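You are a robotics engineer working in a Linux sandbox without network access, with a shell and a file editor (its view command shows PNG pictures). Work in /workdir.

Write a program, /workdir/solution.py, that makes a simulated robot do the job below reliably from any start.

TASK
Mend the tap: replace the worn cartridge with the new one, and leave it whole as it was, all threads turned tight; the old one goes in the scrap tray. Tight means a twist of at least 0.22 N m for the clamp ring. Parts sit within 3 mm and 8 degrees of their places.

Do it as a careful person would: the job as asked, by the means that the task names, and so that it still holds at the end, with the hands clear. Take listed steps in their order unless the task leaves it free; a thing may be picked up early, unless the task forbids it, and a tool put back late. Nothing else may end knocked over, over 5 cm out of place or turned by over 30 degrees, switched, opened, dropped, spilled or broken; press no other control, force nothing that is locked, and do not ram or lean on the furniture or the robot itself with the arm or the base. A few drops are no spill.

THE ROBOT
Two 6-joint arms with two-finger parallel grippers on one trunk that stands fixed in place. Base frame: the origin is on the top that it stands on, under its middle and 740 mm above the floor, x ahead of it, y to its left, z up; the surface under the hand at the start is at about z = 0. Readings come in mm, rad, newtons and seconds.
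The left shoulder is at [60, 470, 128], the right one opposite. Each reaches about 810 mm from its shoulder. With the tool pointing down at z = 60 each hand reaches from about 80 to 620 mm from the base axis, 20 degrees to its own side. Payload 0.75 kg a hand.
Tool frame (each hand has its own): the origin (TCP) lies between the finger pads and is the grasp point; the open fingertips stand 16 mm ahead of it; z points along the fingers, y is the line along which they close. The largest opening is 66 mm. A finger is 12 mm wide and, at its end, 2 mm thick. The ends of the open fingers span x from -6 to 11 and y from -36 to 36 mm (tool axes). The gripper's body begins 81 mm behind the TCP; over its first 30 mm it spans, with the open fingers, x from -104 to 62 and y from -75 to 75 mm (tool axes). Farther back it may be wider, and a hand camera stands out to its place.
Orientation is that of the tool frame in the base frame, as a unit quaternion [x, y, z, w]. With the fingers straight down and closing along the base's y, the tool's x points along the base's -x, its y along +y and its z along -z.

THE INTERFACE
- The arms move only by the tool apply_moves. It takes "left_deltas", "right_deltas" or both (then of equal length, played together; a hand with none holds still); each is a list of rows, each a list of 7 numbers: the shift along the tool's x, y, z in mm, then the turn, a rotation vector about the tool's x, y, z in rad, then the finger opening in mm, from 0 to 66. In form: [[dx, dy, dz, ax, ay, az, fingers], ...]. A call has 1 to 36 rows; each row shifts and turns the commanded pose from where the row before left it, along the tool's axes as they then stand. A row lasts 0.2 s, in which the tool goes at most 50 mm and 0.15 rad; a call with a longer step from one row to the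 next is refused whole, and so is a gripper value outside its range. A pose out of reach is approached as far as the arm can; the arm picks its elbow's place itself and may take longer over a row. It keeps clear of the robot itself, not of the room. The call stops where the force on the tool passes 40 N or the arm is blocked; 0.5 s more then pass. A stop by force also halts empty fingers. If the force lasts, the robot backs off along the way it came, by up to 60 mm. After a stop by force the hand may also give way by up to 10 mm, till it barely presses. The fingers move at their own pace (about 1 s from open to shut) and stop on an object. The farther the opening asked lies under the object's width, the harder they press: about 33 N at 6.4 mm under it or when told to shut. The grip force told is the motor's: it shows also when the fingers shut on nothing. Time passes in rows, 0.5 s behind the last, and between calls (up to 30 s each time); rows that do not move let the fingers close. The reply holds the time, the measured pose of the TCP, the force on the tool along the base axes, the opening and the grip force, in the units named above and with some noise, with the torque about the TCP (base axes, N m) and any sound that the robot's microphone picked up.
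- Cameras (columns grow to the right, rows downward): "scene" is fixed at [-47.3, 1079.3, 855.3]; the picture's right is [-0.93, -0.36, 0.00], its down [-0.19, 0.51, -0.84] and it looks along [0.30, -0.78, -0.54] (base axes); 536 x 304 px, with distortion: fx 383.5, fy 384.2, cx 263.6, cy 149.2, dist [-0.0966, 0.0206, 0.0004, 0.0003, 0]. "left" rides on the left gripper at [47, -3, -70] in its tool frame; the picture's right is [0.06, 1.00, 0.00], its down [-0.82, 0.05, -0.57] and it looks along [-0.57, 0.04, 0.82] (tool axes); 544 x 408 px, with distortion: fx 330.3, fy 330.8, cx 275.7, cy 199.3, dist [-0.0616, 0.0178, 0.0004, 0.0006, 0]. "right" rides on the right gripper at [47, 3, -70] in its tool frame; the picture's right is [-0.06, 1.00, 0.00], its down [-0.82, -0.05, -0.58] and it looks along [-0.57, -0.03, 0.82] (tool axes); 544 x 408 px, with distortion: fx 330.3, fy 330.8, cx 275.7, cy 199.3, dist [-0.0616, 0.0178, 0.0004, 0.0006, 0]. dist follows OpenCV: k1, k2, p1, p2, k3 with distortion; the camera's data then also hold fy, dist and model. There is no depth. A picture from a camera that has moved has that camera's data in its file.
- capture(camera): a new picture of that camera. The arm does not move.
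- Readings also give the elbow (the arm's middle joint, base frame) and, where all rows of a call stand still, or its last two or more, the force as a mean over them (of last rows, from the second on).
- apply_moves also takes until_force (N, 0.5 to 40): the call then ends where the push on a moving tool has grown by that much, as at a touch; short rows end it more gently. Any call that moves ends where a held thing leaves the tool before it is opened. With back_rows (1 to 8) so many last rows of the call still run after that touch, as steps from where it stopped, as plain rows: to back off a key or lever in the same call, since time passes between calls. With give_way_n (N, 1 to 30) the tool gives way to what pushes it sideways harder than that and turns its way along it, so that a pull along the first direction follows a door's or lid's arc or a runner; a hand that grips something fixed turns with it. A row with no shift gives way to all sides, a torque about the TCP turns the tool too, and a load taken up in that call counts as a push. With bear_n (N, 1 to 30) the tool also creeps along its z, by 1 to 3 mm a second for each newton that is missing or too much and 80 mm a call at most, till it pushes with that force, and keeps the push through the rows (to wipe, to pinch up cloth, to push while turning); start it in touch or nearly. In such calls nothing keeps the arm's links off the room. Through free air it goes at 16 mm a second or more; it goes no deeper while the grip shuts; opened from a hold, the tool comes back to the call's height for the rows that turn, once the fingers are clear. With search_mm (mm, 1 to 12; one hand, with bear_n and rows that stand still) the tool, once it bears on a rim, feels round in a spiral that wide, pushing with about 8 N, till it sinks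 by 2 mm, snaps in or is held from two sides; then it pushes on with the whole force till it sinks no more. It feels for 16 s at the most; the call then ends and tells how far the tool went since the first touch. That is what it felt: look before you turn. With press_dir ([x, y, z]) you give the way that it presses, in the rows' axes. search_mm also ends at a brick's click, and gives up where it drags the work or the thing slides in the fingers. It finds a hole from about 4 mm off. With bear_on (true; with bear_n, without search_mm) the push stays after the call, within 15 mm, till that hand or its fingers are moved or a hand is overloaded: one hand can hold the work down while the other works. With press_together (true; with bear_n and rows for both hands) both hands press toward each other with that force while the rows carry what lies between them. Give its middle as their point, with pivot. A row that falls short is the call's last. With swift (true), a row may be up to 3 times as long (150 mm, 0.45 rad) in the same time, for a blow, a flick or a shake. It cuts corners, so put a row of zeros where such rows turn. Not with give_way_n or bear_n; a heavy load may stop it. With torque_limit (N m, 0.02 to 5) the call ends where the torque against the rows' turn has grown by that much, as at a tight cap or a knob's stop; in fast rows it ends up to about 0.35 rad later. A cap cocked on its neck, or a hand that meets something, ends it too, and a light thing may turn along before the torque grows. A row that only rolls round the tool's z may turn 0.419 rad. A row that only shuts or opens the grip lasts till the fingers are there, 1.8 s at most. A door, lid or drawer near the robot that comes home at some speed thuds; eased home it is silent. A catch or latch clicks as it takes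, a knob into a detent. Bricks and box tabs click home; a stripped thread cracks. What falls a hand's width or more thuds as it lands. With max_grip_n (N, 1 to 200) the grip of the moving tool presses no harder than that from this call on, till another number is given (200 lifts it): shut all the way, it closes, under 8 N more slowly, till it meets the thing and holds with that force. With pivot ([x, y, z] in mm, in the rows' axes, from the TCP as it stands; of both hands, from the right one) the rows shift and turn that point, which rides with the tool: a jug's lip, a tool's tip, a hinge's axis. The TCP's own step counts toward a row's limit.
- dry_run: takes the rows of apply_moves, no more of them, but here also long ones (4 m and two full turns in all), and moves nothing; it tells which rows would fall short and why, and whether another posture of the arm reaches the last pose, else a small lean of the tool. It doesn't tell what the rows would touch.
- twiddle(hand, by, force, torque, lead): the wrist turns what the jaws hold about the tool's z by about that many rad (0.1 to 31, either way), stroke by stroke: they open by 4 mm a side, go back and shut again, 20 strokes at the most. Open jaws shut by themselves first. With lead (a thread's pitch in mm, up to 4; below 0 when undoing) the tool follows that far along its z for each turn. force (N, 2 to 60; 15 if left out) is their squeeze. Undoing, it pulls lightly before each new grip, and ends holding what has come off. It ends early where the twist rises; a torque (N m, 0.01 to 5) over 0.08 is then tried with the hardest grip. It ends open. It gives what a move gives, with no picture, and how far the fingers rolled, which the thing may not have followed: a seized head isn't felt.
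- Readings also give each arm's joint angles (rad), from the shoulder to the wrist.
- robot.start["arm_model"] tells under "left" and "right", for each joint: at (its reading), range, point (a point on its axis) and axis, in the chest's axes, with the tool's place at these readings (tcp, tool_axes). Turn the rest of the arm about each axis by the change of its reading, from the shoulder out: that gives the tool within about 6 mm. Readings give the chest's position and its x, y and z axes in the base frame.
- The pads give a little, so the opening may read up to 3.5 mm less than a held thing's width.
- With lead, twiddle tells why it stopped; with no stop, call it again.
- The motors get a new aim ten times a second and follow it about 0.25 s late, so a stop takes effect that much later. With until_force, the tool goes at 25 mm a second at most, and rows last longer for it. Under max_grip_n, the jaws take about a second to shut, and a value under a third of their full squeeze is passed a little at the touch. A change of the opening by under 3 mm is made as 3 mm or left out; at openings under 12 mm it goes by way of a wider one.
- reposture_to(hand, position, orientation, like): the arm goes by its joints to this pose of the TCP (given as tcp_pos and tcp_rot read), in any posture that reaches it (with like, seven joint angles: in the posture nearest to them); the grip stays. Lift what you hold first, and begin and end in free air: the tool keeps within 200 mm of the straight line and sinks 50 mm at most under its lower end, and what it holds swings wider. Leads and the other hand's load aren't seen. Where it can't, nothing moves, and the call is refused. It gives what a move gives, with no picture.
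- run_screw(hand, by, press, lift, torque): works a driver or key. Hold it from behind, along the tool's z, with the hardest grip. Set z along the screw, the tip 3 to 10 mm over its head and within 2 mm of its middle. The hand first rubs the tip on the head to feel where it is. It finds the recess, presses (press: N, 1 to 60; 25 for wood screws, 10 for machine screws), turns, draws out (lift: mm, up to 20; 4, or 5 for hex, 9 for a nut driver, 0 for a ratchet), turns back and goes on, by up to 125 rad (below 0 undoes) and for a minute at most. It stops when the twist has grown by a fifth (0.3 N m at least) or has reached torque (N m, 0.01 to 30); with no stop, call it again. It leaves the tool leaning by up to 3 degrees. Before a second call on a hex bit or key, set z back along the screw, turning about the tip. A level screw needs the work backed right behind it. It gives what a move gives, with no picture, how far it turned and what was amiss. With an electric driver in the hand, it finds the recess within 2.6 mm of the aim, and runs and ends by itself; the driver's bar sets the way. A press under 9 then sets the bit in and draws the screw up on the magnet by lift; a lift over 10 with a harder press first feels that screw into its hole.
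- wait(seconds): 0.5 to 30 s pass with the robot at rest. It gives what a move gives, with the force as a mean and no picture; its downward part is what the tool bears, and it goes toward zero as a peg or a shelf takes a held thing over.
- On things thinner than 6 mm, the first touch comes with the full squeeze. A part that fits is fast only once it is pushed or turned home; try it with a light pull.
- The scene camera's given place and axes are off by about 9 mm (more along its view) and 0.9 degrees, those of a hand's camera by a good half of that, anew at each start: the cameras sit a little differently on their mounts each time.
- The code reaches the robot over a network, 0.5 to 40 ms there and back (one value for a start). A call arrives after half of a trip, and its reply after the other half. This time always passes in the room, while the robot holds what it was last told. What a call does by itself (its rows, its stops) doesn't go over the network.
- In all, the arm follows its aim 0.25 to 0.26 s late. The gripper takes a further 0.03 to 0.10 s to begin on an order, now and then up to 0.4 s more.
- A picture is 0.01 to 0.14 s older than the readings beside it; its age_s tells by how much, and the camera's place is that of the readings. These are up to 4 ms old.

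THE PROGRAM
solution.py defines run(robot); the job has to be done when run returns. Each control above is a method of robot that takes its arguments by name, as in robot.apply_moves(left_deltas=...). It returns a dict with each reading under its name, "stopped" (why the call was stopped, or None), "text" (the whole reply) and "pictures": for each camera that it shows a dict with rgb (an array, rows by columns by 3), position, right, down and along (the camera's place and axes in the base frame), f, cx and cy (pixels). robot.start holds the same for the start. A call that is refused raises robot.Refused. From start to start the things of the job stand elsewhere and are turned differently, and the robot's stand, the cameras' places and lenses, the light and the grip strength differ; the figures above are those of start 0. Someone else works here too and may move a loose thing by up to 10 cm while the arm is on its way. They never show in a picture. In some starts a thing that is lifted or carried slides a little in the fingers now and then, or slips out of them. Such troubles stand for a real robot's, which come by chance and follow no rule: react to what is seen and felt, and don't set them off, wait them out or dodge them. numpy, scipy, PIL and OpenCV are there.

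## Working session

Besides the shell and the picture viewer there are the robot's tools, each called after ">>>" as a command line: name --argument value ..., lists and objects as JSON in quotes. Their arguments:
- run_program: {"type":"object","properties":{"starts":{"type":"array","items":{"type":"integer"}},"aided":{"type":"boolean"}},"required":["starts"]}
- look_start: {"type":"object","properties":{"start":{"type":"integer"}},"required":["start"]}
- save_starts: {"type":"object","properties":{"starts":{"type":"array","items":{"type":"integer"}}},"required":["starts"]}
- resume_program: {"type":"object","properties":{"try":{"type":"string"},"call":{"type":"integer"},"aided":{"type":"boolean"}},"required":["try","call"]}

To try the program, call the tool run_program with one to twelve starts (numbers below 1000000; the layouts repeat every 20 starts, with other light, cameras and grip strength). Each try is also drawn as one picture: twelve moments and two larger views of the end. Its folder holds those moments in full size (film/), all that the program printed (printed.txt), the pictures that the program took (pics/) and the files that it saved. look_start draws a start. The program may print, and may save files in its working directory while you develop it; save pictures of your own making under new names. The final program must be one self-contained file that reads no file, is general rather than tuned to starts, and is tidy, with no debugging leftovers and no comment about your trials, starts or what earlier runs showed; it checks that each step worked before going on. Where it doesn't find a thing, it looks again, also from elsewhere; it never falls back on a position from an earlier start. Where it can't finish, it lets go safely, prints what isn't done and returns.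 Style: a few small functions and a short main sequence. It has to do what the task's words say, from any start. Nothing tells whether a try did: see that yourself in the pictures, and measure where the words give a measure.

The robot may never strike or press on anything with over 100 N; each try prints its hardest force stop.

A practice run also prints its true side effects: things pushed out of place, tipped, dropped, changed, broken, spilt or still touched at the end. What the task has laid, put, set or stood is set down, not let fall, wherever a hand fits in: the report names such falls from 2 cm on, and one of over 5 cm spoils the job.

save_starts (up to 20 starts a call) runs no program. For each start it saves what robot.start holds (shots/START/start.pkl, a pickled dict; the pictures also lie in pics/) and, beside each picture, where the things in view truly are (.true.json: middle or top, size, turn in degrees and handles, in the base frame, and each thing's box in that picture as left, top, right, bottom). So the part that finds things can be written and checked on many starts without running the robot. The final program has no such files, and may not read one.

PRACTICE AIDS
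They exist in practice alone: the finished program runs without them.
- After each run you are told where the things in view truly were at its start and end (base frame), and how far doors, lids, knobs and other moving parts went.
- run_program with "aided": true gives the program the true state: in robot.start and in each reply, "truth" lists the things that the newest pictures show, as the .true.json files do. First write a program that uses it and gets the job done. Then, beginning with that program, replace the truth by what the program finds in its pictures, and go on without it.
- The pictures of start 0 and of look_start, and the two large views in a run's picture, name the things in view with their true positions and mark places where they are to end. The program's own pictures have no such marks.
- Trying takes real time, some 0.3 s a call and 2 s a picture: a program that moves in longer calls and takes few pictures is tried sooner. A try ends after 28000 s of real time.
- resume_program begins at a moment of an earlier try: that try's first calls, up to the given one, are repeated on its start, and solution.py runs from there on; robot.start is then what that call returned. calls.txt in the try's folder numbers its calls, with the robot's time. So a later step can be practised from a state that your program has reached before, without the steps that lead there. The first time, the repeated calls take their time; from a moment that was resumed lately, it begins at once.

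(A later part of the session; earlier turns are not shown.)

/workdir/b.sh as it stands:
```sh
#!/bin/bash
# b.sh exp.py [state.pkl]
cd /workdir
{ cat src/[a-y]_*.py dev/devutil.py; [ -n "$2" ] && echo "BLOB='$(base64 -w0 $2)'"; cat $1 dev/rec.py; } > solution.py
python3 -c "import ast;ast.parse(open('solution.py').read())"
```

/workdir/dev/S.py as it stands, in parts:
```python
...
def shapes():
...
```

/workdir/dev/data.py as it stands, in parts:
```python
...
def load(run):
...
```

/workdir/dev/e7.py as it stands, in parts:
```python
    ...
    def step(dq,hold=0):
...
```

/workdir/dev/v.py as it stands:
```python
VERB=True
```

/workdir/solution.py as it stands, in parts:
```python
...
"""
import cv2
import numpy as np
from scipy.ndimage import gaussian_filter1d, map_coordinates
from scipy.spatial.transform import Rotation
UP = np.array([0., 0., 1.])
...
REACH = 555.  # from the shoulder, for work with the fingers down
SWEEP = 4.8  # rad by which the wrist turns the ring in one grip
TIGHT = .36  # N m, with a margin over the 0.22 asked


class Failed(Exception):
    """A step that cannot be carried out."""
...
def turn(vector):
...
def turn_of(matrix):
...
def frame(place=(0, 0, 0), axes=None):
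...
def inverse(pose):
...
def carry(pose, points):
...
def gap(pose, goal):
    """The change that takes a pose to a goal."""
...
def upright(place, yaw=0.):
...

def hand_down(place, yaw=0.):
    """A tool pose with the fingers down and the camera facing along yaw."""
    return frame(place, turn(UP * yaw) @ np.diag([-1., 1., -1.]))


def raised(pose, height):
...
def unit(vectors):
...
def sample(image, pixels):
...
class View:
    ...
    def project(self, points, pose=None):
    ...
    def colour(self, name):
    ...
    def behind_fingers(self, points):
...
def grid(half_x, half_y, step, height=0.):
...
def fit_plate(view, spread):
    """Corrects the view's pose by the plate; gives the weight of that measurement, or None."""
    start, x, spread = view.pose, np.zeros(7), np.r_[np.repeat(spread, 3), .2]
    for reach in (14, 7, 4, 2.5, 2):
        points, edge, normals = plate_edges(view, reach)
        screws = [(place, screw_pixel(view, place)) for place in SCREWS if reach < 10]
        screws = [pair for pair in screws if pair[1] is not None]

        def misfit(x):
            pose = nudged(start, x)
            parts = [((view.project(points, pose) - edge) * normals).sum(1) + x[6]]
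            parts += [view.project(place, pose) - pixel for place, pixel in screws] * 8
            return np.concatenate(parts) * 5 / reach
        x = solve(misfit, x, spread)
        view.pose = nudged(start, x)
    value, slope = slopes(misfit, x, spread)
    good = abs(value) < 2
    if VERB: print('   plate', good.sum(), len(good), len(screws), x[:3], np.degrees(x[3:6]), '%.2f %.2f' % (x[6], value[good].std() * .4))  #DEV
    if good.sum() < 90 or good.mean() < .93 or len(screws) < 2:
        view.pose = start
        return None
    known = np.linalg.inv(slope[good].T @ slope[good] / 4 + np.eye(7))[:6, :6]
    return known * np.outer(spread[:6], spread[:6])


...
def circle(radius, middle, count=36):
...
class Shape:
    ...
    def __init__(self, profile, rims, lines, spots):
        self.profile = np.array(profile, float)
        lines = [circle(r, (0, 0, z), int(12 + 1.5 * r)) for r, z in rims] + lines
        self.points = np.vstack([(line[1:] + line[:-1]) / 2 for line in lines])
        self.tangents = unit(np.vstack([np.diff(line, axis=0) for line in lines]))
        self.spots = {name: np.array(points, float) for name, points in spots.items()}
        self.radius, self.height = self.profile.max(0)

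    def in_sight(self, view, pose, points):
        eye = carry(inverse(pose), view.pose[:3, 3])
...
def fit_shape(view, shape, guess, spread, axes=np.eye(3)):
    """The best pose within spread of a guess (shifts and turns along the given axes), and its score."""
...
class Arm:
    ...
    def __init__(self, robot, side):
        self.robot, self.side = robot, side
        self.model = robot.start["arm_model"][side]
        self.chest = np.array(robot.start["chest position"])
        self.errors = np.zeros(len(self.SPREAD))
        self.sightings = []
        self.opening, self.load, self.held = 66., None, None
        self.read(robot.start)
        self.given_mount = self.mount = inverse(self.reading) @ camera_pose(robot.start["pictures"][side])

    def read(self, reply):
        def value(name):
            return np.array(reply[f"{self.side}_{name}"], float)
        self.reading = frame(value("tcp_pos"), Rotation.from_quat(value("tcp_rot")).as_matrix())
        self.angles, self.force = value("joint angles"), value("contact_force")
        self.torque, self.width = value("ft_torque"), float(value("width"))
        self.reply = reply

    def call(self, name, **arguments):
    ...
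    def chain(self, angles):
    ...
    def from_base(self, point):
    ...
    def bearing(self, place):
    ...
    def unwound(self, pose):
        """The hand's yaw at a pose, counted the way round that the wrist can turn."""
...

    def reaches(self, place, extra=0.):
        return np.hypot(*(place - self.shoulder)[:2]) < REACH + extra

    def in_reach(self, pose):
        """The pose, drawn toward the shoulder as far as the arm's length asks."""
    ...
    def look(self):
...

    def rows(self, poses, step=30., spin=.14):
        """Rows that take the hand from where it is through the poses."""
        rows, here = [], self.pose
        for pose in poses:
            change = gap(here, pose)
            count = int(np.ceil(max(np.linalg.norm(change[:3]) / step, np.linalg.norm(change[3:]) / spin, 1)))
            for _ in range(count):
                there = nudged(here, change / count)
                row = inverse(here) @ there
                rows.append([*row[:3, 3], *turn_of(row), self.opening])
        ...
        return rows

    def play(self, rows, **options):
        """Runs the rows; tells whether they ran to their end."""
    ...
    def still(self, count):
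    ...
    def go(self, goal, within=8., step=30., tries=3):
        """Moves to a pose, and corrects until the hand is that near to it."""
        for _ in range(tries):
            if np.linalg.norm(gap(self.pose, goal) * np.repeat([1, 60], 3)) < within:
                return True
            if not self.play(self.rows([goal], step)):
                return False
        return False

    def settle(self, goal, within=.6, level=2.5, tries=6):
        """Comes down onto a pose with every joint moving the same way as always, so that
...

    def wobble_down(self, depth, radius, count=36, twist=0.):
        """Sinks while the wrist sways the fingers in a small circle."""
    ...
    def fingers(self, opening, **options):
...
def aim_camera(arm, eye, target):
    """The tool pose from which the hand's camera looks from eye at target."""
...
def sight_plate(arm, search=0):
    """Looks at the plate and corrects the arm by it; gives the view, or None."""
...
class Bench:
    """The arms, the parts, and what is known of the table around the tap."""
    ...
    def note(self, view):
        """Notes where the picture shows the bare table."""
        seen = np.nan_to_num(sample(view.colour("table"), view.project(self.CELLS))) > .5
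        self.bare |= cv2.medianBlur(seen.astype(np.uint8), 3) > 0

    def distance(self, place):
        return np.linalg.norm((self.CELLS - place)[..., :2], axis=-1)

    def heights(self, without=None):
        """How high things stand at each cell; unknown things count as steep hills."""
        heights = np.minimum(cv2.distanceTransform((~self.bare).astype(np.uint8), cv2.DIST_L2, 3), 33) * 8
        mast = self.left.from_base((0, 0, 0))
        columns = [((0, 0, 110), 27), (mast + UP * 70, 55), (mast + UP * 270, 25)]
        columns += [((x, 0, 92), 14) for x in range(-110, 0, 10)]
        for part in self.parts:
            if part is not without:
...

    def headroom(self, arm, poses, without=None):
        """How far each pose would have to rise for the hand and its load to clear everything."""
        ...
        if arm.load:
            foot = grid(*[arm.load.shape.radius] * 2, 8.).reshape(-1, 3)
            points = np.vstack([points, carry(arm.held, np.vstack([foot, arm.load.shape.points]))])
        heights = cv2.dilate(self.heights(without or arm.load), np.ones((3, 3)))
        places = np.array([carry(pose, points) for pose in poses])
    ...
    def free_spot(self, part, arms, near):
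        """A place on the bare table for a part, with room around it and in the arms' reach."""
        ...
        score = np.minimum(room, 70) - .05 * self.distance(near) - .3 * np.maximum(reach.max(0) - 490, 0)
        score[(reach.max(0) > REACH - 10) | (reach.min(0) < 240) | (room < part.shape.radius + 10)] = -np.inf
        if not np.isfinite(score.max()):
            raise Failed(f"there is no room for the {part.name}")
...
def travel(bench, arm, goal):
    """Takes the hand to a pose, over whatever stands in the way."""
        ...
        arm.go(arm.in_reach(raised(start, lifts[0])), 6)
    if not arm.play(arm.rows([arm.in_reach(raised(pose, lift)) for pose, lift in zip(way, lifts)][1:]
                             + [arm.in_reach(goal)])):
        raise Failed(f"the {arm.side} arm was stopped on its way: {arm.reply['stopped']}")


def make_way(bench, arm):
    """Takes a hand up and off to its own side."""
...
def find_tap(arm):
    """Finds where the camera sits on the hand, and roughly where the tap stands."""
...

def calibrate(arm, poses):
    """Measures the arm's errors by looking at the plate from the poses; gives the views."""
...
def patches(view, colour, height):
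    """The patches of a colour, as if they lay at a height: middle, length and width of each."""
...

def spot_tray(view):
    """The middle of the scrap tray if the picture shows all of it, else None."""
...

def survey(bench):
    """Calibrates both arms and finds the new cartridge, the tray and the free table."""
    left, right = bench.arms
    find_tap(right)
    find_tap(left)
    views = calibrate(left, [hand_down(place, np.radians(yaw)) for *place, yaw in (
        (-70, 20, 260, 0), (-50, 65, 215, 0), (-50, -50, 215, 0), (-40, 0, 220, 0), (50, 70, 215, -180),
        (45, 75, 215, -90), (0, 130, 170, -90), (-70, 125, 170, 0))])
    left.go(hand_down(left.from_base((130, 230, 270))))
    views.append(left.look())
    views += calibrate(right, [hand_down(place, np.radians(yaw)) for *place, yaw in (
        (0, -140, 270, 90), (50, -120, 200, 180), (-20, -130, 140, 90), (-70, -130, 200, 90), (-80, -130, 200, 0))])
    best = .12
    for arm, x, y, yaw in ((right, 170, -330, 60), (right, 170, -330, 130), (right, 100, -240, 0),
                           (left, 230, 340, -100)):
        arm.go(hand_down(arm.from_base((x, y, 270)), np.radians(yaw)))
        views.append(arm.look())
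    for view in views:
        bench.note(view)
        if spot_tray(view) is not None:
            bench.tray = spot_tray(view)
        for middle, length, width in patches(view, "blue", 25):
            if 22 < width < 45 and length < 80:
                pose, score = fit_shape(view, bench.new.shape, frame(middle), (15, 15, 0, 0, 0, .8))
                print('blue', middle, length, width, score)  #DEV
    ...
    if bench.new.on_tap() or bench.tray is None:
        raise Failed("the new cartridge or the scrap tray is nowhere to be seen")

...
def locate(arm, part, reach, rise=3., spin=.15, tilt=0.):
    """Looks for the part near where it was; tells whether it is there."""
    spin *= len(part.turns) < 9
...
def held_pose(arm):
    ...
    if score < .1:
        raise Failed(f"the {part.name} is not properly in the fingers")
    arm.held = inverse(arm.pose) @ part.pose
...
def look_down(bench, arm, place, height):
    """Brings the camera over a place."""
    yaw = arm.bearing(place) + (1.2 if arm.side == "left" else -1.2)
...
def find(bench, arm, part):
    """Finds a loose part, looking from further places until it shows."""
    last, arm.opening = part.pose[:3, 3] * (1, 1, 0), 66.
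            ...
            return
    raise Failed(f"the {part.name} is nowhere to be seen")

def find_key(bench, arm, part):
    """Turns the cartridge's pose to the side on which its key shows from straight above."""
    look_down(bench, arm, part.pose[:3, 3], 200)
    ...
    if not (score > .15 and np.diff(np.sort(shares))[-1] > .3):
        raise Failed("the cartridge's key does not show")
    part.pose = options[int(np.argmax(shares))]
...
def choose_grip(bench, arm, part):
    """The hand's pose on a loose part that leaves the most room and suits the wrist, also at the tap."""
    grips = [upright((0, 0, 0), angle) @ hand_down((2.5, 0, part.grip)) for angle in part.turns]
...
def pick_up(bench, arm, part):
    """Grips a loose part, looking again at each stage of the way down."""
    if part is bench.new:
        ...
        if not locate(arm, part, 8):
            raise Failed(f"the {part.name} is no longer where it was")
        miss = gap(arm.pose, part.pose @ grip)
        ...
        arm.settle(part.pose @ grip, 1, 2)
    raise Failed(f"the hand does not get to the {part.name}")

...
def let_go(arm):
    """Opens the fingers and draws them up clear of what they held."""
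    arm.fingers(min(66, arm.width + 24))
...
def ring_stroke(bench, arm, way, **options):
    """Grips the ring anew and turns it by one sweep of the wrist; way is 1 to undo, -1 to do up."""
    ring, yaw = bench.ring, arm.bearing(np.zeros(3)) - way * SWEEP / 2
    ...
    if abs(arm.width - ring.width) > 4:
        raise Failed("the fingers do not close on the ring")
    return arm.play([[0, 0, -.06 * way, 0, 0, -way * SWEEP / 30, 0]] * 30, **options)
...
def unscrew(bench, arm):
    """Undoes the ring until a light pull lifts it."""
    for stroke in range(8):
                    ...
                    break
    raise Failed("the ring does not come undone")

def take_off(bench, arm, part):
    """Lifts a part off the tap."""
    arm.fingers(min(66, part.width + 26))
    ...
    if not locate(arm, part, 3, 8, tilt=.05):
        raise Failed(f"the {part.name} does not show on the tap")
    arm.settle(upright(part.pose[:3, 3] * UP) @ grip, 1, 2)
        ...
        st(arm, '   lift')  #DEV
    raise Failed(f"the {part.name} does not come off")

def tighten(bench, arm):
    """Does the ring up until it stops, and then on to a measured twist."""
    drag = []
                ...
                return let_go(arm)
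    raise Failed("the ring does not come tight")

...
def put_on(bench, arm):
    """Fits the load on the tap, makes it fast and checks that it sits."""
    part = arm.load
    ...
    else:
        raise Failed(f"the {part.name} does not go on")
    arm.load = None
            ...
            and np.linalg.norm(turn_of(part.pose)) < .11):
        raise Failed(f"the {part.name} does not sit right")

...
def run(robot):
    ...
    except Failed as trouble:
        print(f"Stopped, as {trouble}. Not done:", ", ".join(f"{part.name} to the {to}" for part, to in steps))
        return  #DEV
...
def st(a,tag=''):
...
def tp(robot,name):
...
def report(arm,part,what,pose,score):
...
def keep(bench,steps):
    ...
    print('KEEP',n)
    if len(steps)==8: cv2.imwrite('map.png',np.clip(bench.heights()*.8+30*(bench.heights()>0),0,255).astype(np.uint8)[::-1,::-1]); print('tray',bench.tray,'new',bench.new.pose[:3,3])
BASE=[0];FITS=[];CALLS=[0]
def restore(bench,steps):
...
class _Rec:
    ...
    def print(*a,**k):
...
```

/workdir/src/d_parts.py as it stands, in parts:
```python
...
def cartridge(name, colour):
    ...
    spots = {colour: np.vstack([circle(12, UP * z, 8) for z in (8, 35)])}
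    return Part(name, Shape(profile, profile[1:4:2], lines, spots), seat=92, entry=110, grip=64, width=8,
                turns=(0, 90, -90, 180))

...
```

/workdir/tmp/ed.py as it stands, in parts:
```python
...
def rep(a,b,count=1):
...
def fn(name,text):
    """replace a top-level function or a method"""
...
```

View /workdir/tmp/a.png

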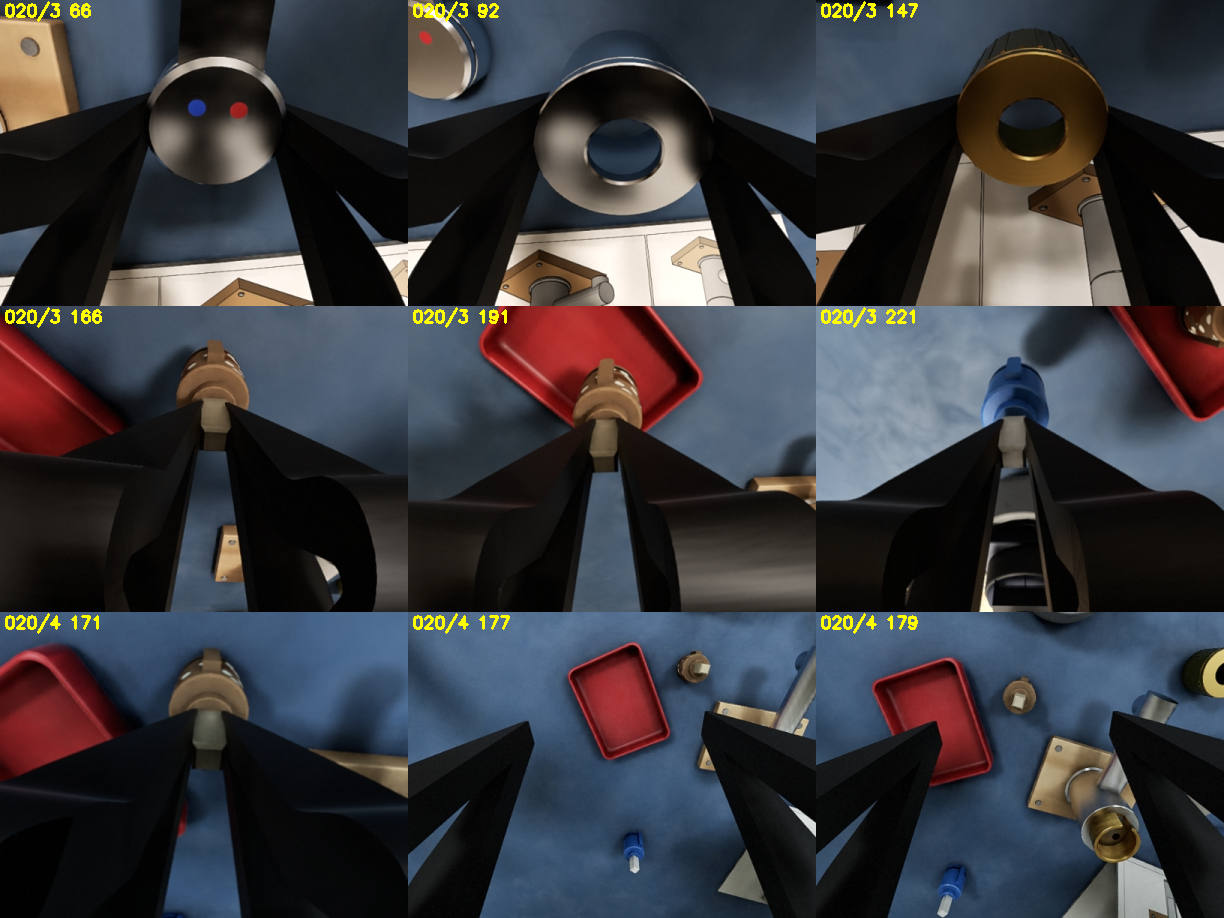

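```bash
cd /workdir && cp -r src tmp/src_020 && cat > tmp/e1.py <<'EOF'
from ed import *
rep('import cv2\nimport numpy as np\nfrom scipy.nd','from dataclasses import dataclass\n\nimport cv2\nimport numpy as np\nfrom scipy.nd')
rep('TIGHT = .36  # N m, with a margin over the 0.22 asked\n','TIGHT = .36  # N m, with a margin over the 0.22 asked\nSEEN = .26  # the likeness from which a part counts as seen\n')
rep('''    if good.sum() < 90 or good.mean() < .93 or len(screws) < 2:''','''    if good.sum() < 90 or good.mean() < .93 or len(screws) < 2 or np.linalg.norm((x / spread)[:6]) > 4:''')
rep('''        self.radius, self.height = self.profile.max(0)
''','''        self.radius, self.height = self.profile.max(0)
        self.hull = np.vstack([self.points] + [circle(r, 0) for r in np.arange(self.radius, 0, -8)])
''')
rep('''        self.profile = np.array(profile, float)
''','''        self.profile, self.round = np.array(profile, float), not lines
''')
fn('Part','''
@dataclass(eq=False)
class Part:
    """A part of the tap. Its heights on the tap are those of its foot."""

    name: str
    shape: Shape
    seat: float  # where it sits
    entry: float  # where it meets the tap on its way down
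    grip: float  # the grasp point, above its foot
    width: float  # between the fingers
    proud: float = 0.  # how far above its seat it rests until it is made fast
    clear: float = 172.  # where it is free of the tap
    press: float = 0.  # the opening with which the fingertips press it home
    turns: tuple = tuple(range(-180, 180, 15))  # the hand's yaws, in degrees, at which it can be gripped

    def __post_init__(self):
        self.pose = frame(UP * self.seat)
        self.shape.tag = self.name.split()[0]  #DEV

    @property
    def place(self):
        return self.pose[:3, 3]

    def on_tap(self):
        return np.hypot(*self.place[:2]) < 15 and self.place[2] > 80
''')
rep('''seat=92, entry=110, grip=64, width=8,
                turns=(0, 90, -90, 180))''','''seat=92, entry=110, grip=64, width=8,
                clear=128, turns=(0, 90, -90, 180))''')
rep('''        self.opening, self.load, self.held = 66., None, None
''','''        self.opening, self.load, self.held, self.sounds = 66., None, None, ""
''')
rep('''        self.reply = reply
''','''        self.reply, self.sounds = reply, self.sounds + str(reply.get("heard") or "")
''')
rep('''    def reaches(self, place, extra=0.):
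        return np.hypot(*(place - self.shoulder)[:2]) < REACH + extra
''','''    def distance(self, place):
        return np.hypot(*(place - self.shoulder)[:2])

    def holds(self):
        return self.load is not None and abs(self.width - self.load.width) < 4
''')
rep('''    def settle(self, goal, within=.6, level=2.5, tries=6):''','''    def roll_to(self, yaw):
        spin = self.unwound(hand_down(self.place, yaw)) - self.unwound(self.pose)
        count = int(abs(spin) / .35) + 1
        self.play([[0, 0, 0, 0, 0, -spin / count, self.opening]] * count)

    def settle(self, goal, within=.9, level=2.5, tries=5):''')
rep('''        self.bare |= cv2.medianBlur(seen.astype(np.uint8), 3) > 0
''','''        tray = np.nan_to_num(sample(view.colour("red"), view.project(self.CELLS + UP * 22))) > .5
        self.bare |= cv2.medianBlur(seen.astype(np.uint8), 3) > 0
        self.bare &= cv2.medianBlur(tray.astype(np.uint8), 7) == 0

    def other(self, arm):
        return self.right if arm is self.left else self.left

    def arm_for(self, place, wanted):
        """The wanted arm if it reaches the place, else the nearer one."""
        return wanted if wanted.distance(place) < REACH else min(self.arms, key=lambda arm: arm.distance(place))
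''')
rep('''            foot = grid(*[arm.load.shape.radius] * 2, 8.).reshape(-1, 3)
            points = np.vstack([points, carry(arm.held, np.vstack([foot, arm.load.shape.points]))])
''','''            points = np.vstack([points, carry(arm.held, arm.load.shape.hull)])
''')
rep('''        score[(reach.max(0) > REACH - 10) | (reach.min(0) < 240) | (room < part.shape.radius + 10)] = -np.inf
''','''        mast = self.left.from_base((0, 0, 0))
        score[(reach.max(0) > REACH - 10) | (reach.min(0) < 240) | (room < part.shape.radius + 10)
              | (self.distance(mast) < 110) | (self.CELLS[..., 0] < mast[0] + 70)] = -np.inf
''')
rep('''    if not arm.play(arm.rows([arm.in_reach(raised(pose, lift)) for pose, lift in zip(way, lifts)][1:]
                             + [arm.in_reach(goal)])):
        raise Failed(f"the {arm.side} arm was stopped on its way: {arm.reply['stopped']}")
''','''    way = [arm.in_reach(raised(pose, lift)) for pose, lift in zip(way[1:] + [goal], [*lifts[1:], 0])]
    if not arm.play(arm.rows(way)) or not arm.go(way[-1], 30):
        raise Failed(f"the {arm.side} arm did not get there: {arm.reply['stopped'] or 'it fell short'}")
''')
rep('''        for _ in range(tries):
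            if np.linalg.norm(gap(self.pose, goal) * np.repeat([1, 60], 3)) < within:
                return True
            if not self.play(self.rows([goal], step)):
                return False
        return False
''','''        while np.linalg.norm(gap(self.pose, goal) * np.repeat([1, 60], 3)) > within:
            tries -= 1
            if tries < 0 or not self.play(self.rows([goal], step)):
                return False
        return True
''')
fn('spot_tray','''
def spot_tray(bench, view):
    """Notes where the picture shows the scrap tray; tells whether it shows all of it."""
    for middle, length, width in sorted(patches(view, "red", 22), key=lambda patch: -patch[2]):
        whole = abs(length - 123) < 18 and abs(width - 93) < 18
        if whole or bench.tray is not None and width > 25 and np.linalg.norm(middle - bench.tray) < 170:
            bench.tray = middle
            return whole
    return False


def spot_cartridge(view, part):
    """Notes where the picture shows the new cartridge; tells whether it does."""
    for middle, length, width in patches(view, "blue", 25):
        if 22 < width < 45 and length < 80:
            pose, score = fit_shape(view, part.shape, frame(middle), (15, 15, 0, 0, 0, .8))
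            print('blue', middle, length, width, score)  #DEV
            if score > SEEN:
                part.pose = pose
                return True
    return False
''')
fn('survey','''
def survey(bench):
    """Calibrates both arms and finds the new cartridge, the tray and the free table."""
    left, right = bench.arms
    find_tap(right)
    find_tap(left)
    views = calibrate(left, ((-70, 20, 260, 0), (-40, 0, 220, 0), (-50, 65, 215, 0), (-50, -50, 215, 0),
                             (50, 70, 215, -180), (45, 75, 215, -90), (0, 130, 170, -90), (-70, 125, 170, 0)))
    views.append(look_from(left, 130, 230, 0))
    views += calibrate(right, ((0, -140, 270, 90), (50, -120, 200, 180), (-20, -130, 140, 90),
                               (-70, -130, 200, 90), (-80, -130, 200, 0)))
    views += [look_from(right, 170, -330, 60), look_from(right, 170, -330, 130), look_from(right, 100, -240, 0),
              look_from(left, 230, 340, -100)]
    for view in views:
        bench.note(view)
    further = (look_from(arm, x, side * y, side * yaw) for arm, side in ((right, -1), (left, 1))
               for x, y, yaw in ((150, 150, -45), (150, 150, -120), (250, 260, -30), (250, 300, 60)))
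    tray = cartridge = False
    for view in chain(reversed(views), further):
        tray, cartridge = tray or spot_tray(bench, view), cartridge or spot_cartridge(view, bench.new)
        if tray and cartridge:
            return
    raise Failed(f"the {'new cartridge' if tray else 'scrap tray'} is nowhere to be seen")
''')
fn('calibrate','''
def calibrate(arm, stations):
    """Measures the arm's errors by looking at the plate from the stations; gives the views."""
    views = []
    for shift in ((0, 0, 0), (-15, 0, 30), (15, 0, 50)):
        for *place, yaw in stations:
            arm.go(arm.in_reach(hand_down(np.add(place, shift), np.radians(yaw))))
            views.append(sight_plate(arm, 0 if arm.sightings else 40))
        if len(arm.sightings) >= len(stations) / 2:
            return [view for view in views if view]
    raise Failed(f"the {arm.side} hand's camera cannot make out the tap's plate")


def look_from(arm, x, y, yaw):
    """Looks from high over a place given in the robot's own frame."""
    arm.go(hand_down(arm.from_base((x, y, 270)), np.radians(yaw)))
    return arm.look()
''')
rep('from dataclasses import dataclass\n','from dataclasses import dataclass\nfrom itertools import chain\n')
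EOF
(cd tmp && python3 e1.py) && cat > src/g_work.py <<'EOF'
# ------------------------------------------------------------------ seeing

def locate(arm, part, reach, rise=3., spin=.15, tilt=0.):
    """Looks for the part near where it was; tells whether it is there."""
    spread = (reach, reach, rise, tilt, tilt, 0 if part.shape.round else spin)
    pose, score = fit_shape(arm.look(), part.shape, part.pose, spread)
    report(arm, part, 'locate', pose, score)  #DEV
    if score > SEEN:
        part.pose = pose
    return score > SEEN


def check_load(arm):
    """Looks how the load sits between the fingers; gives the view."""
    part, view = arm.load, arm.look()
    spread = np.array([6, 1, 8, .01, .25, 0 if part.shape.round else .12])
    for scale in (1, 2.5) * arm.holds():
        pose, score = fit_shape(view, part.shape, arm.pose @ arm.held, scale * spread, arm.pose[:3, :3])
        report(arm, part, 'held', pose, score)  #DEV
        if score > .8 * SEEN:
            part.pose, arm.held = pose, inverse(arm.pose) @ pose
            return view
    raise Failed(f"the {part.name} is not properly in the fingers")


def ground_is(view, part, place, colour):
    """Whether what shows of the ground around a place has that colour."""
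    ground, outline = view.colour(colour), view.project(carry(part.pose, part.shape.hull))
    cv2.fillConvexPoly(ground, cv2.convexHull(outline.astype(np.int32)), np.nan)
    cells = np.vstack([circle(radius, place) for radius in np.arange(part.shape.radius + 10, 0, -4)])
    seen = sample(ground, view.project(cells[~view.behind_fingers(cells)]))
    print('   ground', colour, (seen < .5).sum(), np.isfinite(seen).sum())  #DEV
    return (seen < .5).sum() < .15 * np.isfinite(seen).sum() + 5


def look_down(bench, arm, place, height):
    """Brings the camera over a place."""
    yaw = arm.bearing(place) + (1.2 if arm.side == "left" else -1.2)
    eye = np.array([*place[:2], height])
    travel(bench, arm, aim_camera(arm, eye, eye + (.4 * np.cos(yaw), .4 * np.sin(yaw), -1)))


def find(bench, arm, part):
    """Finds a loose part, looking from further places until it shows."""
    last, arm.opening = part.place * (1, 1, 0), 66.
    for offset in ((-30, 0), (-100, 0), (0, 90), (0, -90), (60, 0)):
        look_down(bench, arm, last + (*offset, 0), 270)
        if locate(arm, part, 8, spin=np.pi) or locate(arm, part, 120, 0, np.pi):
            return bench.note(arm.look())
    raise Failed(f"the {part.name} is nowhere to be seen")


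def find_key(bench, arm, part):
    """Turns the cartridge's pose to the side on which its key shows from straight above."""
    key = grid(.5, 2, .5, 29.).reshape(-1, 3) - (16.7, 0, 0)
    for height in (200, 180, 230):
        look_down(bench, arm, part.place, height)
        view = arm.look()
        pose, score = fit_shape(view, part.shape, part.pose, (8, 8, 3, 0, 0, .8))
        report(arm, part, 'key', pose, score)  #DEV
        if score < SEEN:
            raise Failed(f"the {part.name} is no longer where it was")
        options = [pose @ upright((0, 0, 0), k * np.pi / 2) for k in range(4)]
        shares = [sample(view.colour("blue"), view.project(carry(option, key))).mean() for option in options]
        print('   key', np.array(shares))  #DEV
        part.pose = options[int(np.argmax(shares))]
        if np.diff(np.sort(shares))[-1] > .3:
            return
    raise Failed("the cartridge's key does not show")


def find_tray(bench, arm):
    """Finds the scrap tray, looking past the load if there is one; gives the view."""
    for offset in ((-30, 0), (-30, 0), (-90, 0), (30, 0), (-30, 80), (-30, -80)):
        aside = unit((arm.shoulder - bench.tray) * (1, 1, 0)) * (130 if arm.load else 0)
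        arm.opening = 0. if arm.load else 66.
        look_down(bench, arm, bench.tray + aside + (*offset, 0), 380 if arm.load else 330)
        view = arm.look()
        print('   tray', spot_tray(bench, view), bench.tray, tp(arm.robot, 'tray'))  #DEV
        if spot_tray(bench, view):
            bench.note(view)
            return view
    raise Failed("the scrap tray is nowhere to be seen")


def in_tray(bench, arm):
    """Looks whether the worn cartridge is in the scrap tray."""
    return any(width > 15 and np.linalg.norm(middle - bench.tray) < 45
               for middle, _, width in patches(find_tray(bench, arm), "wood", 30))


# ---------------------------------------------------------------- handling

def choose_grip(bench, arm, part):
    """The hand's pose on a loose part that leaves the most room and suits the wrist, also at the tap."""
    angles = np.radians(part.turns)
    grips = [upright((0, 0, 0), angle) @ hand_down((2.5, 0, part.grip)) for angle in angles]
    costs = np.maximum(bench.headroom(arm, [part.pose @ grip for grip in grips], part), 0) + abs(angles)
    for k, grip in enumerate(grips):
        poses = [part.pose @ grip] + [grip] * (arm is bench.left)
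        costs[k] += 500 * any(abs(arm.unwound(pose) - arm.bearing(pose[:3, 3])) > 2.85 for pose in poses)
    return grips[costs.argmin()]


def close_on(arm, part):
    arm.fingers(0)
    arm.load, arm.held = part, inverse(arm.pose) @ part.pose
    arm.held[1, 3] = 0
    check_load(arm)


def pick_up(bench, arm, part):
    """Grips a loose part, looking again at each stage of the way down."""
    if part is bench.new:
        find_key(bench, arm, part)
    arm.fingers(part.width + 26)
    grip = choose_grip(bench, arm, part)
    travel(bench, arm, raised(part.pose @ grip, 45))
    for _ in range(5):
        if not locate(arm, part, 8):
            raise Failed(f"the {part.name} is no longer where it was")
        miss = gap(arm.pose, part.pose @ grip)
        if np.hypot(*miss[:2]) < 1.8 and abs(miss[2]) < 2.5:
            return close_on(arm, part)
        arm.settle(part.pose @ grip, 1.2, 2)
    raise Failed(f"the hand does not get to the {part.name}")


def lower(arm, depth, push, step=3.):
    """Sinks by up to depth until the hand bears with that push, and eases off; tells whether it did."""
    top, free, asked = arm.place[2], arm.force[2], 0
    while top - arm.place[2] < depth and asked < depth + 2 * push:
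        asked += step
        if not arm.shift(-UP * step, step / 2):
            return True
        st(arm, '   lower')  #DEV
        if arm.force[2] - free > push:
            return arm.shift(UP * max(asked - top + arm.place[2], 0), 6)
    return False


def let_go(arm):
    """Opens the fingers and draws them up clear of what they held."""
    arm.fingers(arm.width + 24)
    arm.load = None
    arm.shift(UP * 50, 12)


def set_down(bench, arm, place, colour):
    """Stands the load at a place if the ground there has that colour; tells whether it did."""
    part = arm.load
    hands = [upright(place, yaw_of(arm.pose @ arm.held) + angle) @ inverse(arm.held)
             for angle in np.radians([0, 30, -30, 60, -60, 90, -90, 135, -135, 180])]
    costs = np.maximum(bench.headroom(arm, hands), 0) + np.arange(len(hands))
    costs += [500 * (abs(arm.unwound(hand) - arm.bearing(place)) > 2.8) for hand in hands]
    goal = hands[costs.argmin()] @ arm.held
    for height in (70, 25):
        travel(bench, arm, raised(goal, height) @ inverse(arm.held))
        if not ground_is(check_load(arm), part, place, colour):
            return False
    arm.settle(raised(goal, 8) @ inverse(arm.held), 4, 3, 3)
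    landed = lower(arm, 20, 4)
    check_load(arm)
    if not landed or abs(part.place[2] - place[2]) > 6:
        return False
    let_go(arm)
    part.pose = upright((*part.place[:2], place[2]), yaw_of(part.pose))
    return True


def onto_table(bench, arm, arms):
    """Stands the load on a free spot that the given arms reach."""
    for _ in range(4):
        spot = bench.free_spot(arm.load, arms, (-30, 130, 0) if arms == (bench.left,) else (-60, -120, 0))
        if set_down(bench, arm, spot, "table"):
            return
        bench.bare &= bench.distance(spot) > 15
    raise Failed(f"the {arm.load.name} finds no place on the table")


def into_tray(bench, arm):
    """Stands the load in the scrap tray; tells whether this arm can."""
    for _ in range(4):
        if bench.arm_for(bench.tray, arm) is not arm:
            return False
        if set_down(bench, arm, bench.tray + UP * 4, "red"):
            return True
        find_tray(bench, arm)
    raise Failed(f"the {arm.load.name} does not go into the tray")


# ------------------------------------------------------------ work on the tap

def grip_on_tap(bench, arm, part):
    """Grips a part where it sits on the tap."""
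    grip = hand_down((2.5, 0, part.grip))
    arm.fingers(part.width + 26)
    arm.roll_to(0)
    arm.settle(frame(part.place * UP) @ grip, 1.2, 2)
    if locate(arm, part, 3, 4, tilt=.03) and part is bench.shroud:
        arm.centre_on(part)
    close_on(arm, part)


def twist(arm):
    return -arm.torque @ arm.reading[:3, 2]


def ring_stroke(arm, ring, way, **options):
    """Grips the ring anew and turns it by one sweep of the wrist; way is 1 to undo, -1 to do up."""
    yaw = arm.bearing(np.zeros(3)) - way * SWEEP / 2
    arm.fingers(60)
    arm.roll_to(yaw)
    arm.go(hand_down(UP * (ring.seat + 2 + ring.grip), yaw) @ frame((-1, 0, 0)), 2)
    arm.fingers(0)
    st(arm, '   stroke')  #DEV
    if abs(arm.width - ring.width) > 4:
        raise Failed("the fingers do not close on the ring")
    return arm.play([[0, 0, -.06 * way, 0, 0, -way * SWEEP / 30, 0]] * 30, **options)


def unscrew(bench, arm, ring):
    """Undoes the ring until a light pull lifts it."""
    for strokes in (5, 1, 2, 2):
        for _ in range(strokes):
            ring_stroke(arm, ring, 1)
        ring.pose = frame(UP * (ring.seat + ring.proud))
        grip_on_tap(bench, arm, ring)
        height = arm.place[2]
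        for _ in range(6):
            arm.shift(UP * 6, 3)
            st(arm, '   pull')  #DEV
            if arm.place[2] > height + 6:
                return
            if arm.force[2] < -16:
                break
        arm.load = None
    raise Failed("the ring does not come undone")


def take_off(bench, arm, part):
    """Lifts a part off the tap."""
    arm.fingers(part.width + 26)
    part.pose = frame(UP * part.seat)
    for x, z, yaw in ((2.5, 55, 0), (-15, 70, -.7), (10, 45, .5)):
        travel(bench, arm, hand_down((x, 0, part.seat + part.grip + z), yaw))
        if locate(arm, part, 4, 8, tilt=.05):
            break
    else:
        part.pose = frame()
        raise Failed(f"the {part.name} does not show on the tap")
    if part is bench.ring:
        unscrew(bench, arm, part)
    else:
        grip_on_tap(bench, arm, part)
    for _ in range(3):
        arm.shift(UP * (part.clear + 4 - (arm.pose @ arm.held)[2, 3]), 6)
        st(arm, '   lift')  #DEV
        check_load(arm)
        if part.place[2] > part.clear - 8:
            return
    raise Failed(f"the {part.name} does not come off")


def ease_on(arm, offset):
    """Feels the load down onto the tap with a light push; tells whether it got all the way."""
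    part = arm.load
    rest = part.seat + part.proud
    check_load(arm)
    arm.settle(frame(offset + UP * (part.entry + 7)) @ inverse(arm.held))
    free, stalls = arm.force[2], 0
    while stalls < 3:
        height = arm.place[2]
        ahead = min((arm.pose @ arm.held)[2, 3] - rest + 6, 12)
        if not arm.wobble_down(np.clip(ahead - (arm.force[2] - free), 0, 12), 2 + stalls, twist=.04):
            break
        st(arm, '   wobble')  #DEV
        check_load(arm)
        if part.place[2] < rest + 2.5:
            return True
        stalls += height - arm.place[2] < 2
    return False


def tighten(arm, ring):
    """Does the ring up until it stops, and then on to a measured twist."""
    drag, arm.load = [], None
    for _ in range(8):
        if ring_stroke(arm, ring, -1, torque_limit=.3):
            drag.append(twist(arm))
            continue
        for _ in range(10):
            arm.play([[0, 0, 0, 0, 0, .02, 0]] + arm.still(2))
            st(arm, '   tight %.2f %s' % (twist(arm), np.array(drag)))  #DEV
            if twist(arm) > np.median(drag or [.1]) + TIGHT:
                return let_go(arm)
    raise Failed("the ring does not come tight")


def press_home(arm, part):
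    """Pushes a part onto its seat: with the fingertips on its top, or else in the grip."""
    if part.press:
        let_go(arm)
        arm.fingers(part.press)
        arm.settle(hand_down((2.8, 0, part.seat + part.shape.height + 26)), 1.2, 4)
    if not lower(arm, 16, 28 if part.press else 12, 4):
        raise Failed(f"the hand does not get to bear on the {part.name}")
    if arm.load:
        let_go(arm)
    else:
        arm.shift(UP * 30, 12)


def put_on(bench, arm):
    """Fits the load on the tap, makes it fast and checks that it sits."""
    part = arm.load
    travel(bench, arm, frame(UP * (part.clear + 5)) @ inverse(arm.held))
    for offset in np.array([(0, 0, 0), (-1.2, 1.2, 0), (1.2, 1.2, 0), (-1.2, -1.2, 0), (1.2, -1.2, 0)]):
        if ease_on(arm, offset):
            break
        arm.shift(UP * (part.entry + 25 - part.place[2]), 8)
    else:
        arm.shift(UP * (part.clear - part.entry - 15), 8)
        raise Failed(f"the {part.name} does not go on")
    part.pose = frame(UP * part.seat)
    (tighten if part is bench.ring else press_home)(arm, part)
    arm.fingers(66)
    arm.roll_to(0)
    arm.settle(hand_down((2.5, 0, part.seat + part.grip + 25)), 2, 4, 2)
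    if not (locate(arm, part, 2, 8, .2, .1) and abs(part.place[2] - part.seat) < 2.5
            and np.linalg.norm(turn_of(part.pose)) < .12):
        raise Failed(f"the {part.name} does not sit right")


# ----------------------------------------------------------------- the job

def fetch(bench, part, wanted):
    """Takes up a part, with the wanted arm if it is in its reach; gives the arm that has it."""
    arm = bench.left if part.on_tap() else bench.arm_for(part.place, wanted)
    make_way(bench, bench.other(arm))
    if part.on_tap():
        take_off(bench, arm, part)
        return arm
    find(bench, arm, part)
    if bench.arm_for(part.place, arm) is not arm and arm.distance(part.place) > REACH + 10:
        raise Failed(f"the {part.name} has got out of the {arm.side} arm's reach")
    pick_up(bench, arm, part)
    return arm


def to_table(bench, part):
    arm = fetch(bench, part, bench.left)
    onto_table(bench, arm, (arm,))
    return True


def to_tray(bench, part):
    wanted = bench.arm_for(bench.tray, bench.left)
    if np.linalg.norm(part.place - bench.tray) > 45:
        wanted = fetch(bench, part, wanted)
        if not into_tray(bench, wanted):
            return onto_table(bench, wanted, bench.arms)
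    make_way(bench, bench.other(wanted))
    if in_tray(bench, wanted):
        return True
    return find(bench, wanted, part)


def to_tap(bench, part):
    arm = fetch(bench, part, bench.left)
    if arm is not bench.left:
        return onto_table(bench, arm, bench.arms)
    put_on(bench, arm)
    return True


def recover(bench, arm):
    """Frees a hand after a failed step; what it still holds off the tap goes down on the table."""
    part = arm.load
    arm.fingers(arm.opening)
    if part:
        part.pose = arm.pose @ arm.held
        if arm.holds() and not (part.on_tap() and part.place[2] < part.entry - 4):
            return onto_table(bench, arm, (arm,))
        if not part.on_tap():
            part.pose = upright(part.place * (1, 1, 0), yaw_of(part.pose))
    if arm.place[2] < 220 or part:
        let_go(arm)


def bring(bench, step, part):
    """Repeats a step until the part is where it belongs."""
    for _ in range(9):
        print('BRING', part.name, step.__name__)  #DEV
        try:
            if step(bench, part):
                return
        except Failed as trouble:
            print(f"Trying again: {trouble}.")
            TROUBLES.append(trouble)  #DEV
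            if len(TROUBLES) > 5: raise  #DEV
            for arm in bench.arms:
                recover(bench, arm)
    raise Failed(f"the {part.name} could not be brought to its place")


def run(robot):
    bench = Bench(robot)
    steps = [(to_table, bench.lever), (to_table, bench.shroud), (to_table, bench.ring), (to_tray, bench.worn),
             (to_tap, bench.new), (to_tap, bench.ring), (to_tap, bench.shroud), (to_tap, bench.lever),
             (to_tray, bench.worn)]
    try:
        if not restore(bench, steps):  #DEV
            survey(bench)
        while steps:
            keep(bench, steps)  #DEV
            bring(bench, *steps[0])
            steps.pop(0)
    except Failed as trouble:
        print(f"Stopped, as {trouble}. Not done:", ", ".join(f"{part.name} {step.__name__}" for step, part in steps))
        return  #DEV
    for arm in bench.arms:
        make_way(bench, arm)
EOF
cat > tmp/e2.py <<'EOF'
from ed import *
rep('''def hand_down(place''','''def yaw_of(pose):
    return np.arctan2(pose[1, 0], pose[0, 0])


def hand_down(place''')
rep('''    def rows(self, poses''','''    def centre_on(self, part):
        """Takes the place where a seated part is seen as that of the tap's axis."""
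        self.errors[:2] += (turn(UP * self.errors[2]) @ part.place)[:2]
        part.pose[:2, 3] = 0

    def rows(self, poses''')
rep('BASE=[0];FITS=[]','TROUBLES=[];BASE=[0];FITS=[]')
rep('if len(steps)==8: cv2','if len(steps)==9: cv2')
EOF
(cd tmp && python3 e2.py); ./b.sh dev/v.py; python3 -m pyflakes solution.py 2>/dev/null | head; python3 -c "
exec(open('/workdir/dev/S.py').read()); print(shapes().keys())"
```

```text
dict_keys(['lever', 'shroud', 'ring', 'worn', 'new'])
```

>>> run_program --starts '[4,11,12,13]' --aided true

```text
start 4: the program ran to its end; ended at 938 s after 500 calls; force stops 2, the hardest at 41 N; side effects: monobloc nut is still touched; picture: runs/021_start4/film.png
truly, at the start (base frame, mm): new cartridge middle [386.0, -22.0, 33.0], turned -117.0 degrees; tap lever middle [170.0, 100.0, 157.0], turned -90.0 degrees; chrome shroud middle [200.0, 100.0, 115.0], turned -90.0 degrees; scrap tray top [179.0, -80.0, 4.0], turned 32.0 degrees; leaflet middle [408.0, 370.0, 133.0], turned -99.0 degrees
truly, at the end (base frame, mm): new cartridge middle [199.0, 100.0, 125.0], turned -88.0 degrees; tap lever middle [138.0, 228.0, 18.0], turned -90.0 degrees; clamp ring middle [75.0, 164.0, 30.0], turned 89.0 degrees; chrome shroud middle [230.0, 299.0, 23.0], turned -91.0 degrees; worn cartridge middle [183.0, -81.0, 37.0], turned -120.0 degrees; scrap tray top [179.0, -80.0, 4.0], turned 32.0 degrees; scrap tray middle [179.0, -80.0, 13.0], turned 32.0 degrees; leaflet middle [412.0, 370.0, 133.0], turned -98.0 degrees
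319 Trying again: the ring is not properly in the fingers.
451 Trying again: the ring does not go on.
500 Stopped, as the ring finds no place on the table. Not done:

start 11: the program ran to its end; ended at 1048 s after 553 calls; force stops 6, the hardest at 62 N; side effects: monobloc nut is still touched; picture: runs/021_start11/film.png
truly, at the start (base frame, mm): new cartridge middle [207.0, -163.0, 33.0], turned 180.0 degrees; tap lever middle [170.0, 0.0, 157.0], turned -90.0 degrees; chrome shroud middle [200.0, 0.0, 115.0], turned -90.0 degrees; scrap tray top [39.0, -234.0, 4.0], turned 12.0 degrees; leaflet middle [391.0, 172.0, 133.0], turned -86.0 degrees; scrap tray middle [39.0, -234.0, 13.0], turned 12.0 degrees
truly, at the end (base frame, mm): new cartridge middle [199.0, -1.0, 126.0], turned -88.0 degrees; tap lever middle [140.0, 127.0, 18.0], turned -90.0 degrees; clamp ring middle [252.0, 165.0, 33.0], turned -30.0 degrees; chrome shroud middle [172.0, 212.0, 23.0], turned -90.0 degrees; worn cartridge middle [40.0, -236.0, 37.0], turned -89.0 degrees; scrap tray top [39.0, -234.0, 4.0], turned 12.0 degrees; leaflet middle [391.0, 172.0, 133.0], turned -86.0 degrees; scrap tray middle [39.0, -234.0, 13.0], turned 12.0 degrees
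336 Trying again: the ring is not properly in the fingers.
353 Trying again: the fingers do not close on the ring.
506 Trying again: the ring does not go on.
553 Stopped, as the ring finds no place on the table. Not done:

start 12: the program ran to its end; ended at 70 s after 61 calls; force stops 0; side effects: none; picture: runs/021_start12/film.png
truly, at the start (base frame, mm): new cartridge middle [72.0, 73.0, 33.0], turned -47.0 degrees; tap lever middle [270.0, 100.0, 157.0], turned -90.0 degrees; chrome shroud middle [300.0, 100.0, 115.0], turned -90.0 degrees; scrap tray top [166.0, -187.0, 4.0], turned -70.0 degrees; leaflet middle [466.0, 373.0, 133.0], turned -82.0 degrees; scrap tray middle [166.0, -187.0, 13.0], turned -70.0 degrees
truly, at the end (base frame, mm): new cartridge middle [72.0, 73.0, 33.0], turned -47.0 degrees; tap lever middle [270.0, 100.0, 157.0], turned -90.0 degrees; chrome shroud middle [300.0, 100.0, 115.0], turned -90.0 degrees; scrap tray top [166.0, -187.0, 4.0], turned -70.0 degrees; scrap tray middle [166.0, -187.0, 13.0], turned -70.0 degrees; leaflet middle [466.0, 373.0, 133.0], turned -82.0 degrees
61 Stopped, as the right hand's camera cannot make out the tap's plate. Not done:

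start 13: the program ran to its end; ended at 2014 s after 856 calls; force stops 2, the hardest at 46 N; side effects: none; picture: runs/021_start13/film.png
truly, at the start (base frame, mm): new cartridge middle [275.0, 117.0, 33.0], turned 7.0 degrees; tap lever middle [270.0, 0.0, 157.0], turned -90.0 degrees; chrome shroud middle [300.0, 0.0, 115.0], turned -90.0 degrees; scrap tray top [193.0, -197.0, 4.0], turned -51.0 degrees; scrap tray middle [193.0, -197.0, 13.0], turned -51.0 degrees; leaflet middle [547.0, 146.0, 133.0], turned -97.0 degrees
truly, at the end (base frame, mm): new cartridge middle [299.0, 0.0, 125.0], turned -88.0 degrees; tap lever middle [190.0, 176.0, 18.0], turned -90.0 degrees; clamp ring middle [300.0, 0.0, 119.0], turned 90.0 degrees; chrome shroud middle [310.0, 197.0, 23.0], turned -90.0 degrees; worn cartridge middle [188.0, -196.0, 37.0], turned -93.0 degrees; scrap tray top [193.0, -197.0, 4.0], turned -51.0 degrees; scrap tray middle [193.0, -197.0, 13.0], turned -51.0 degrees; leaflet middle [547.0, 146.0, 133.0], turned -97.0 degrees
367 Trying again: the ring does not go on.
483 Trying again: the ring does not go on.
593 Trying again: the ring does not go on.
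615 Trying again: the ring is no longer where it was.
684 Trying again: the ring is not properly in the fingers.
856 Trying again: the ring does not go on.
856 Stopped, as the ring does not go on. Not done:
```

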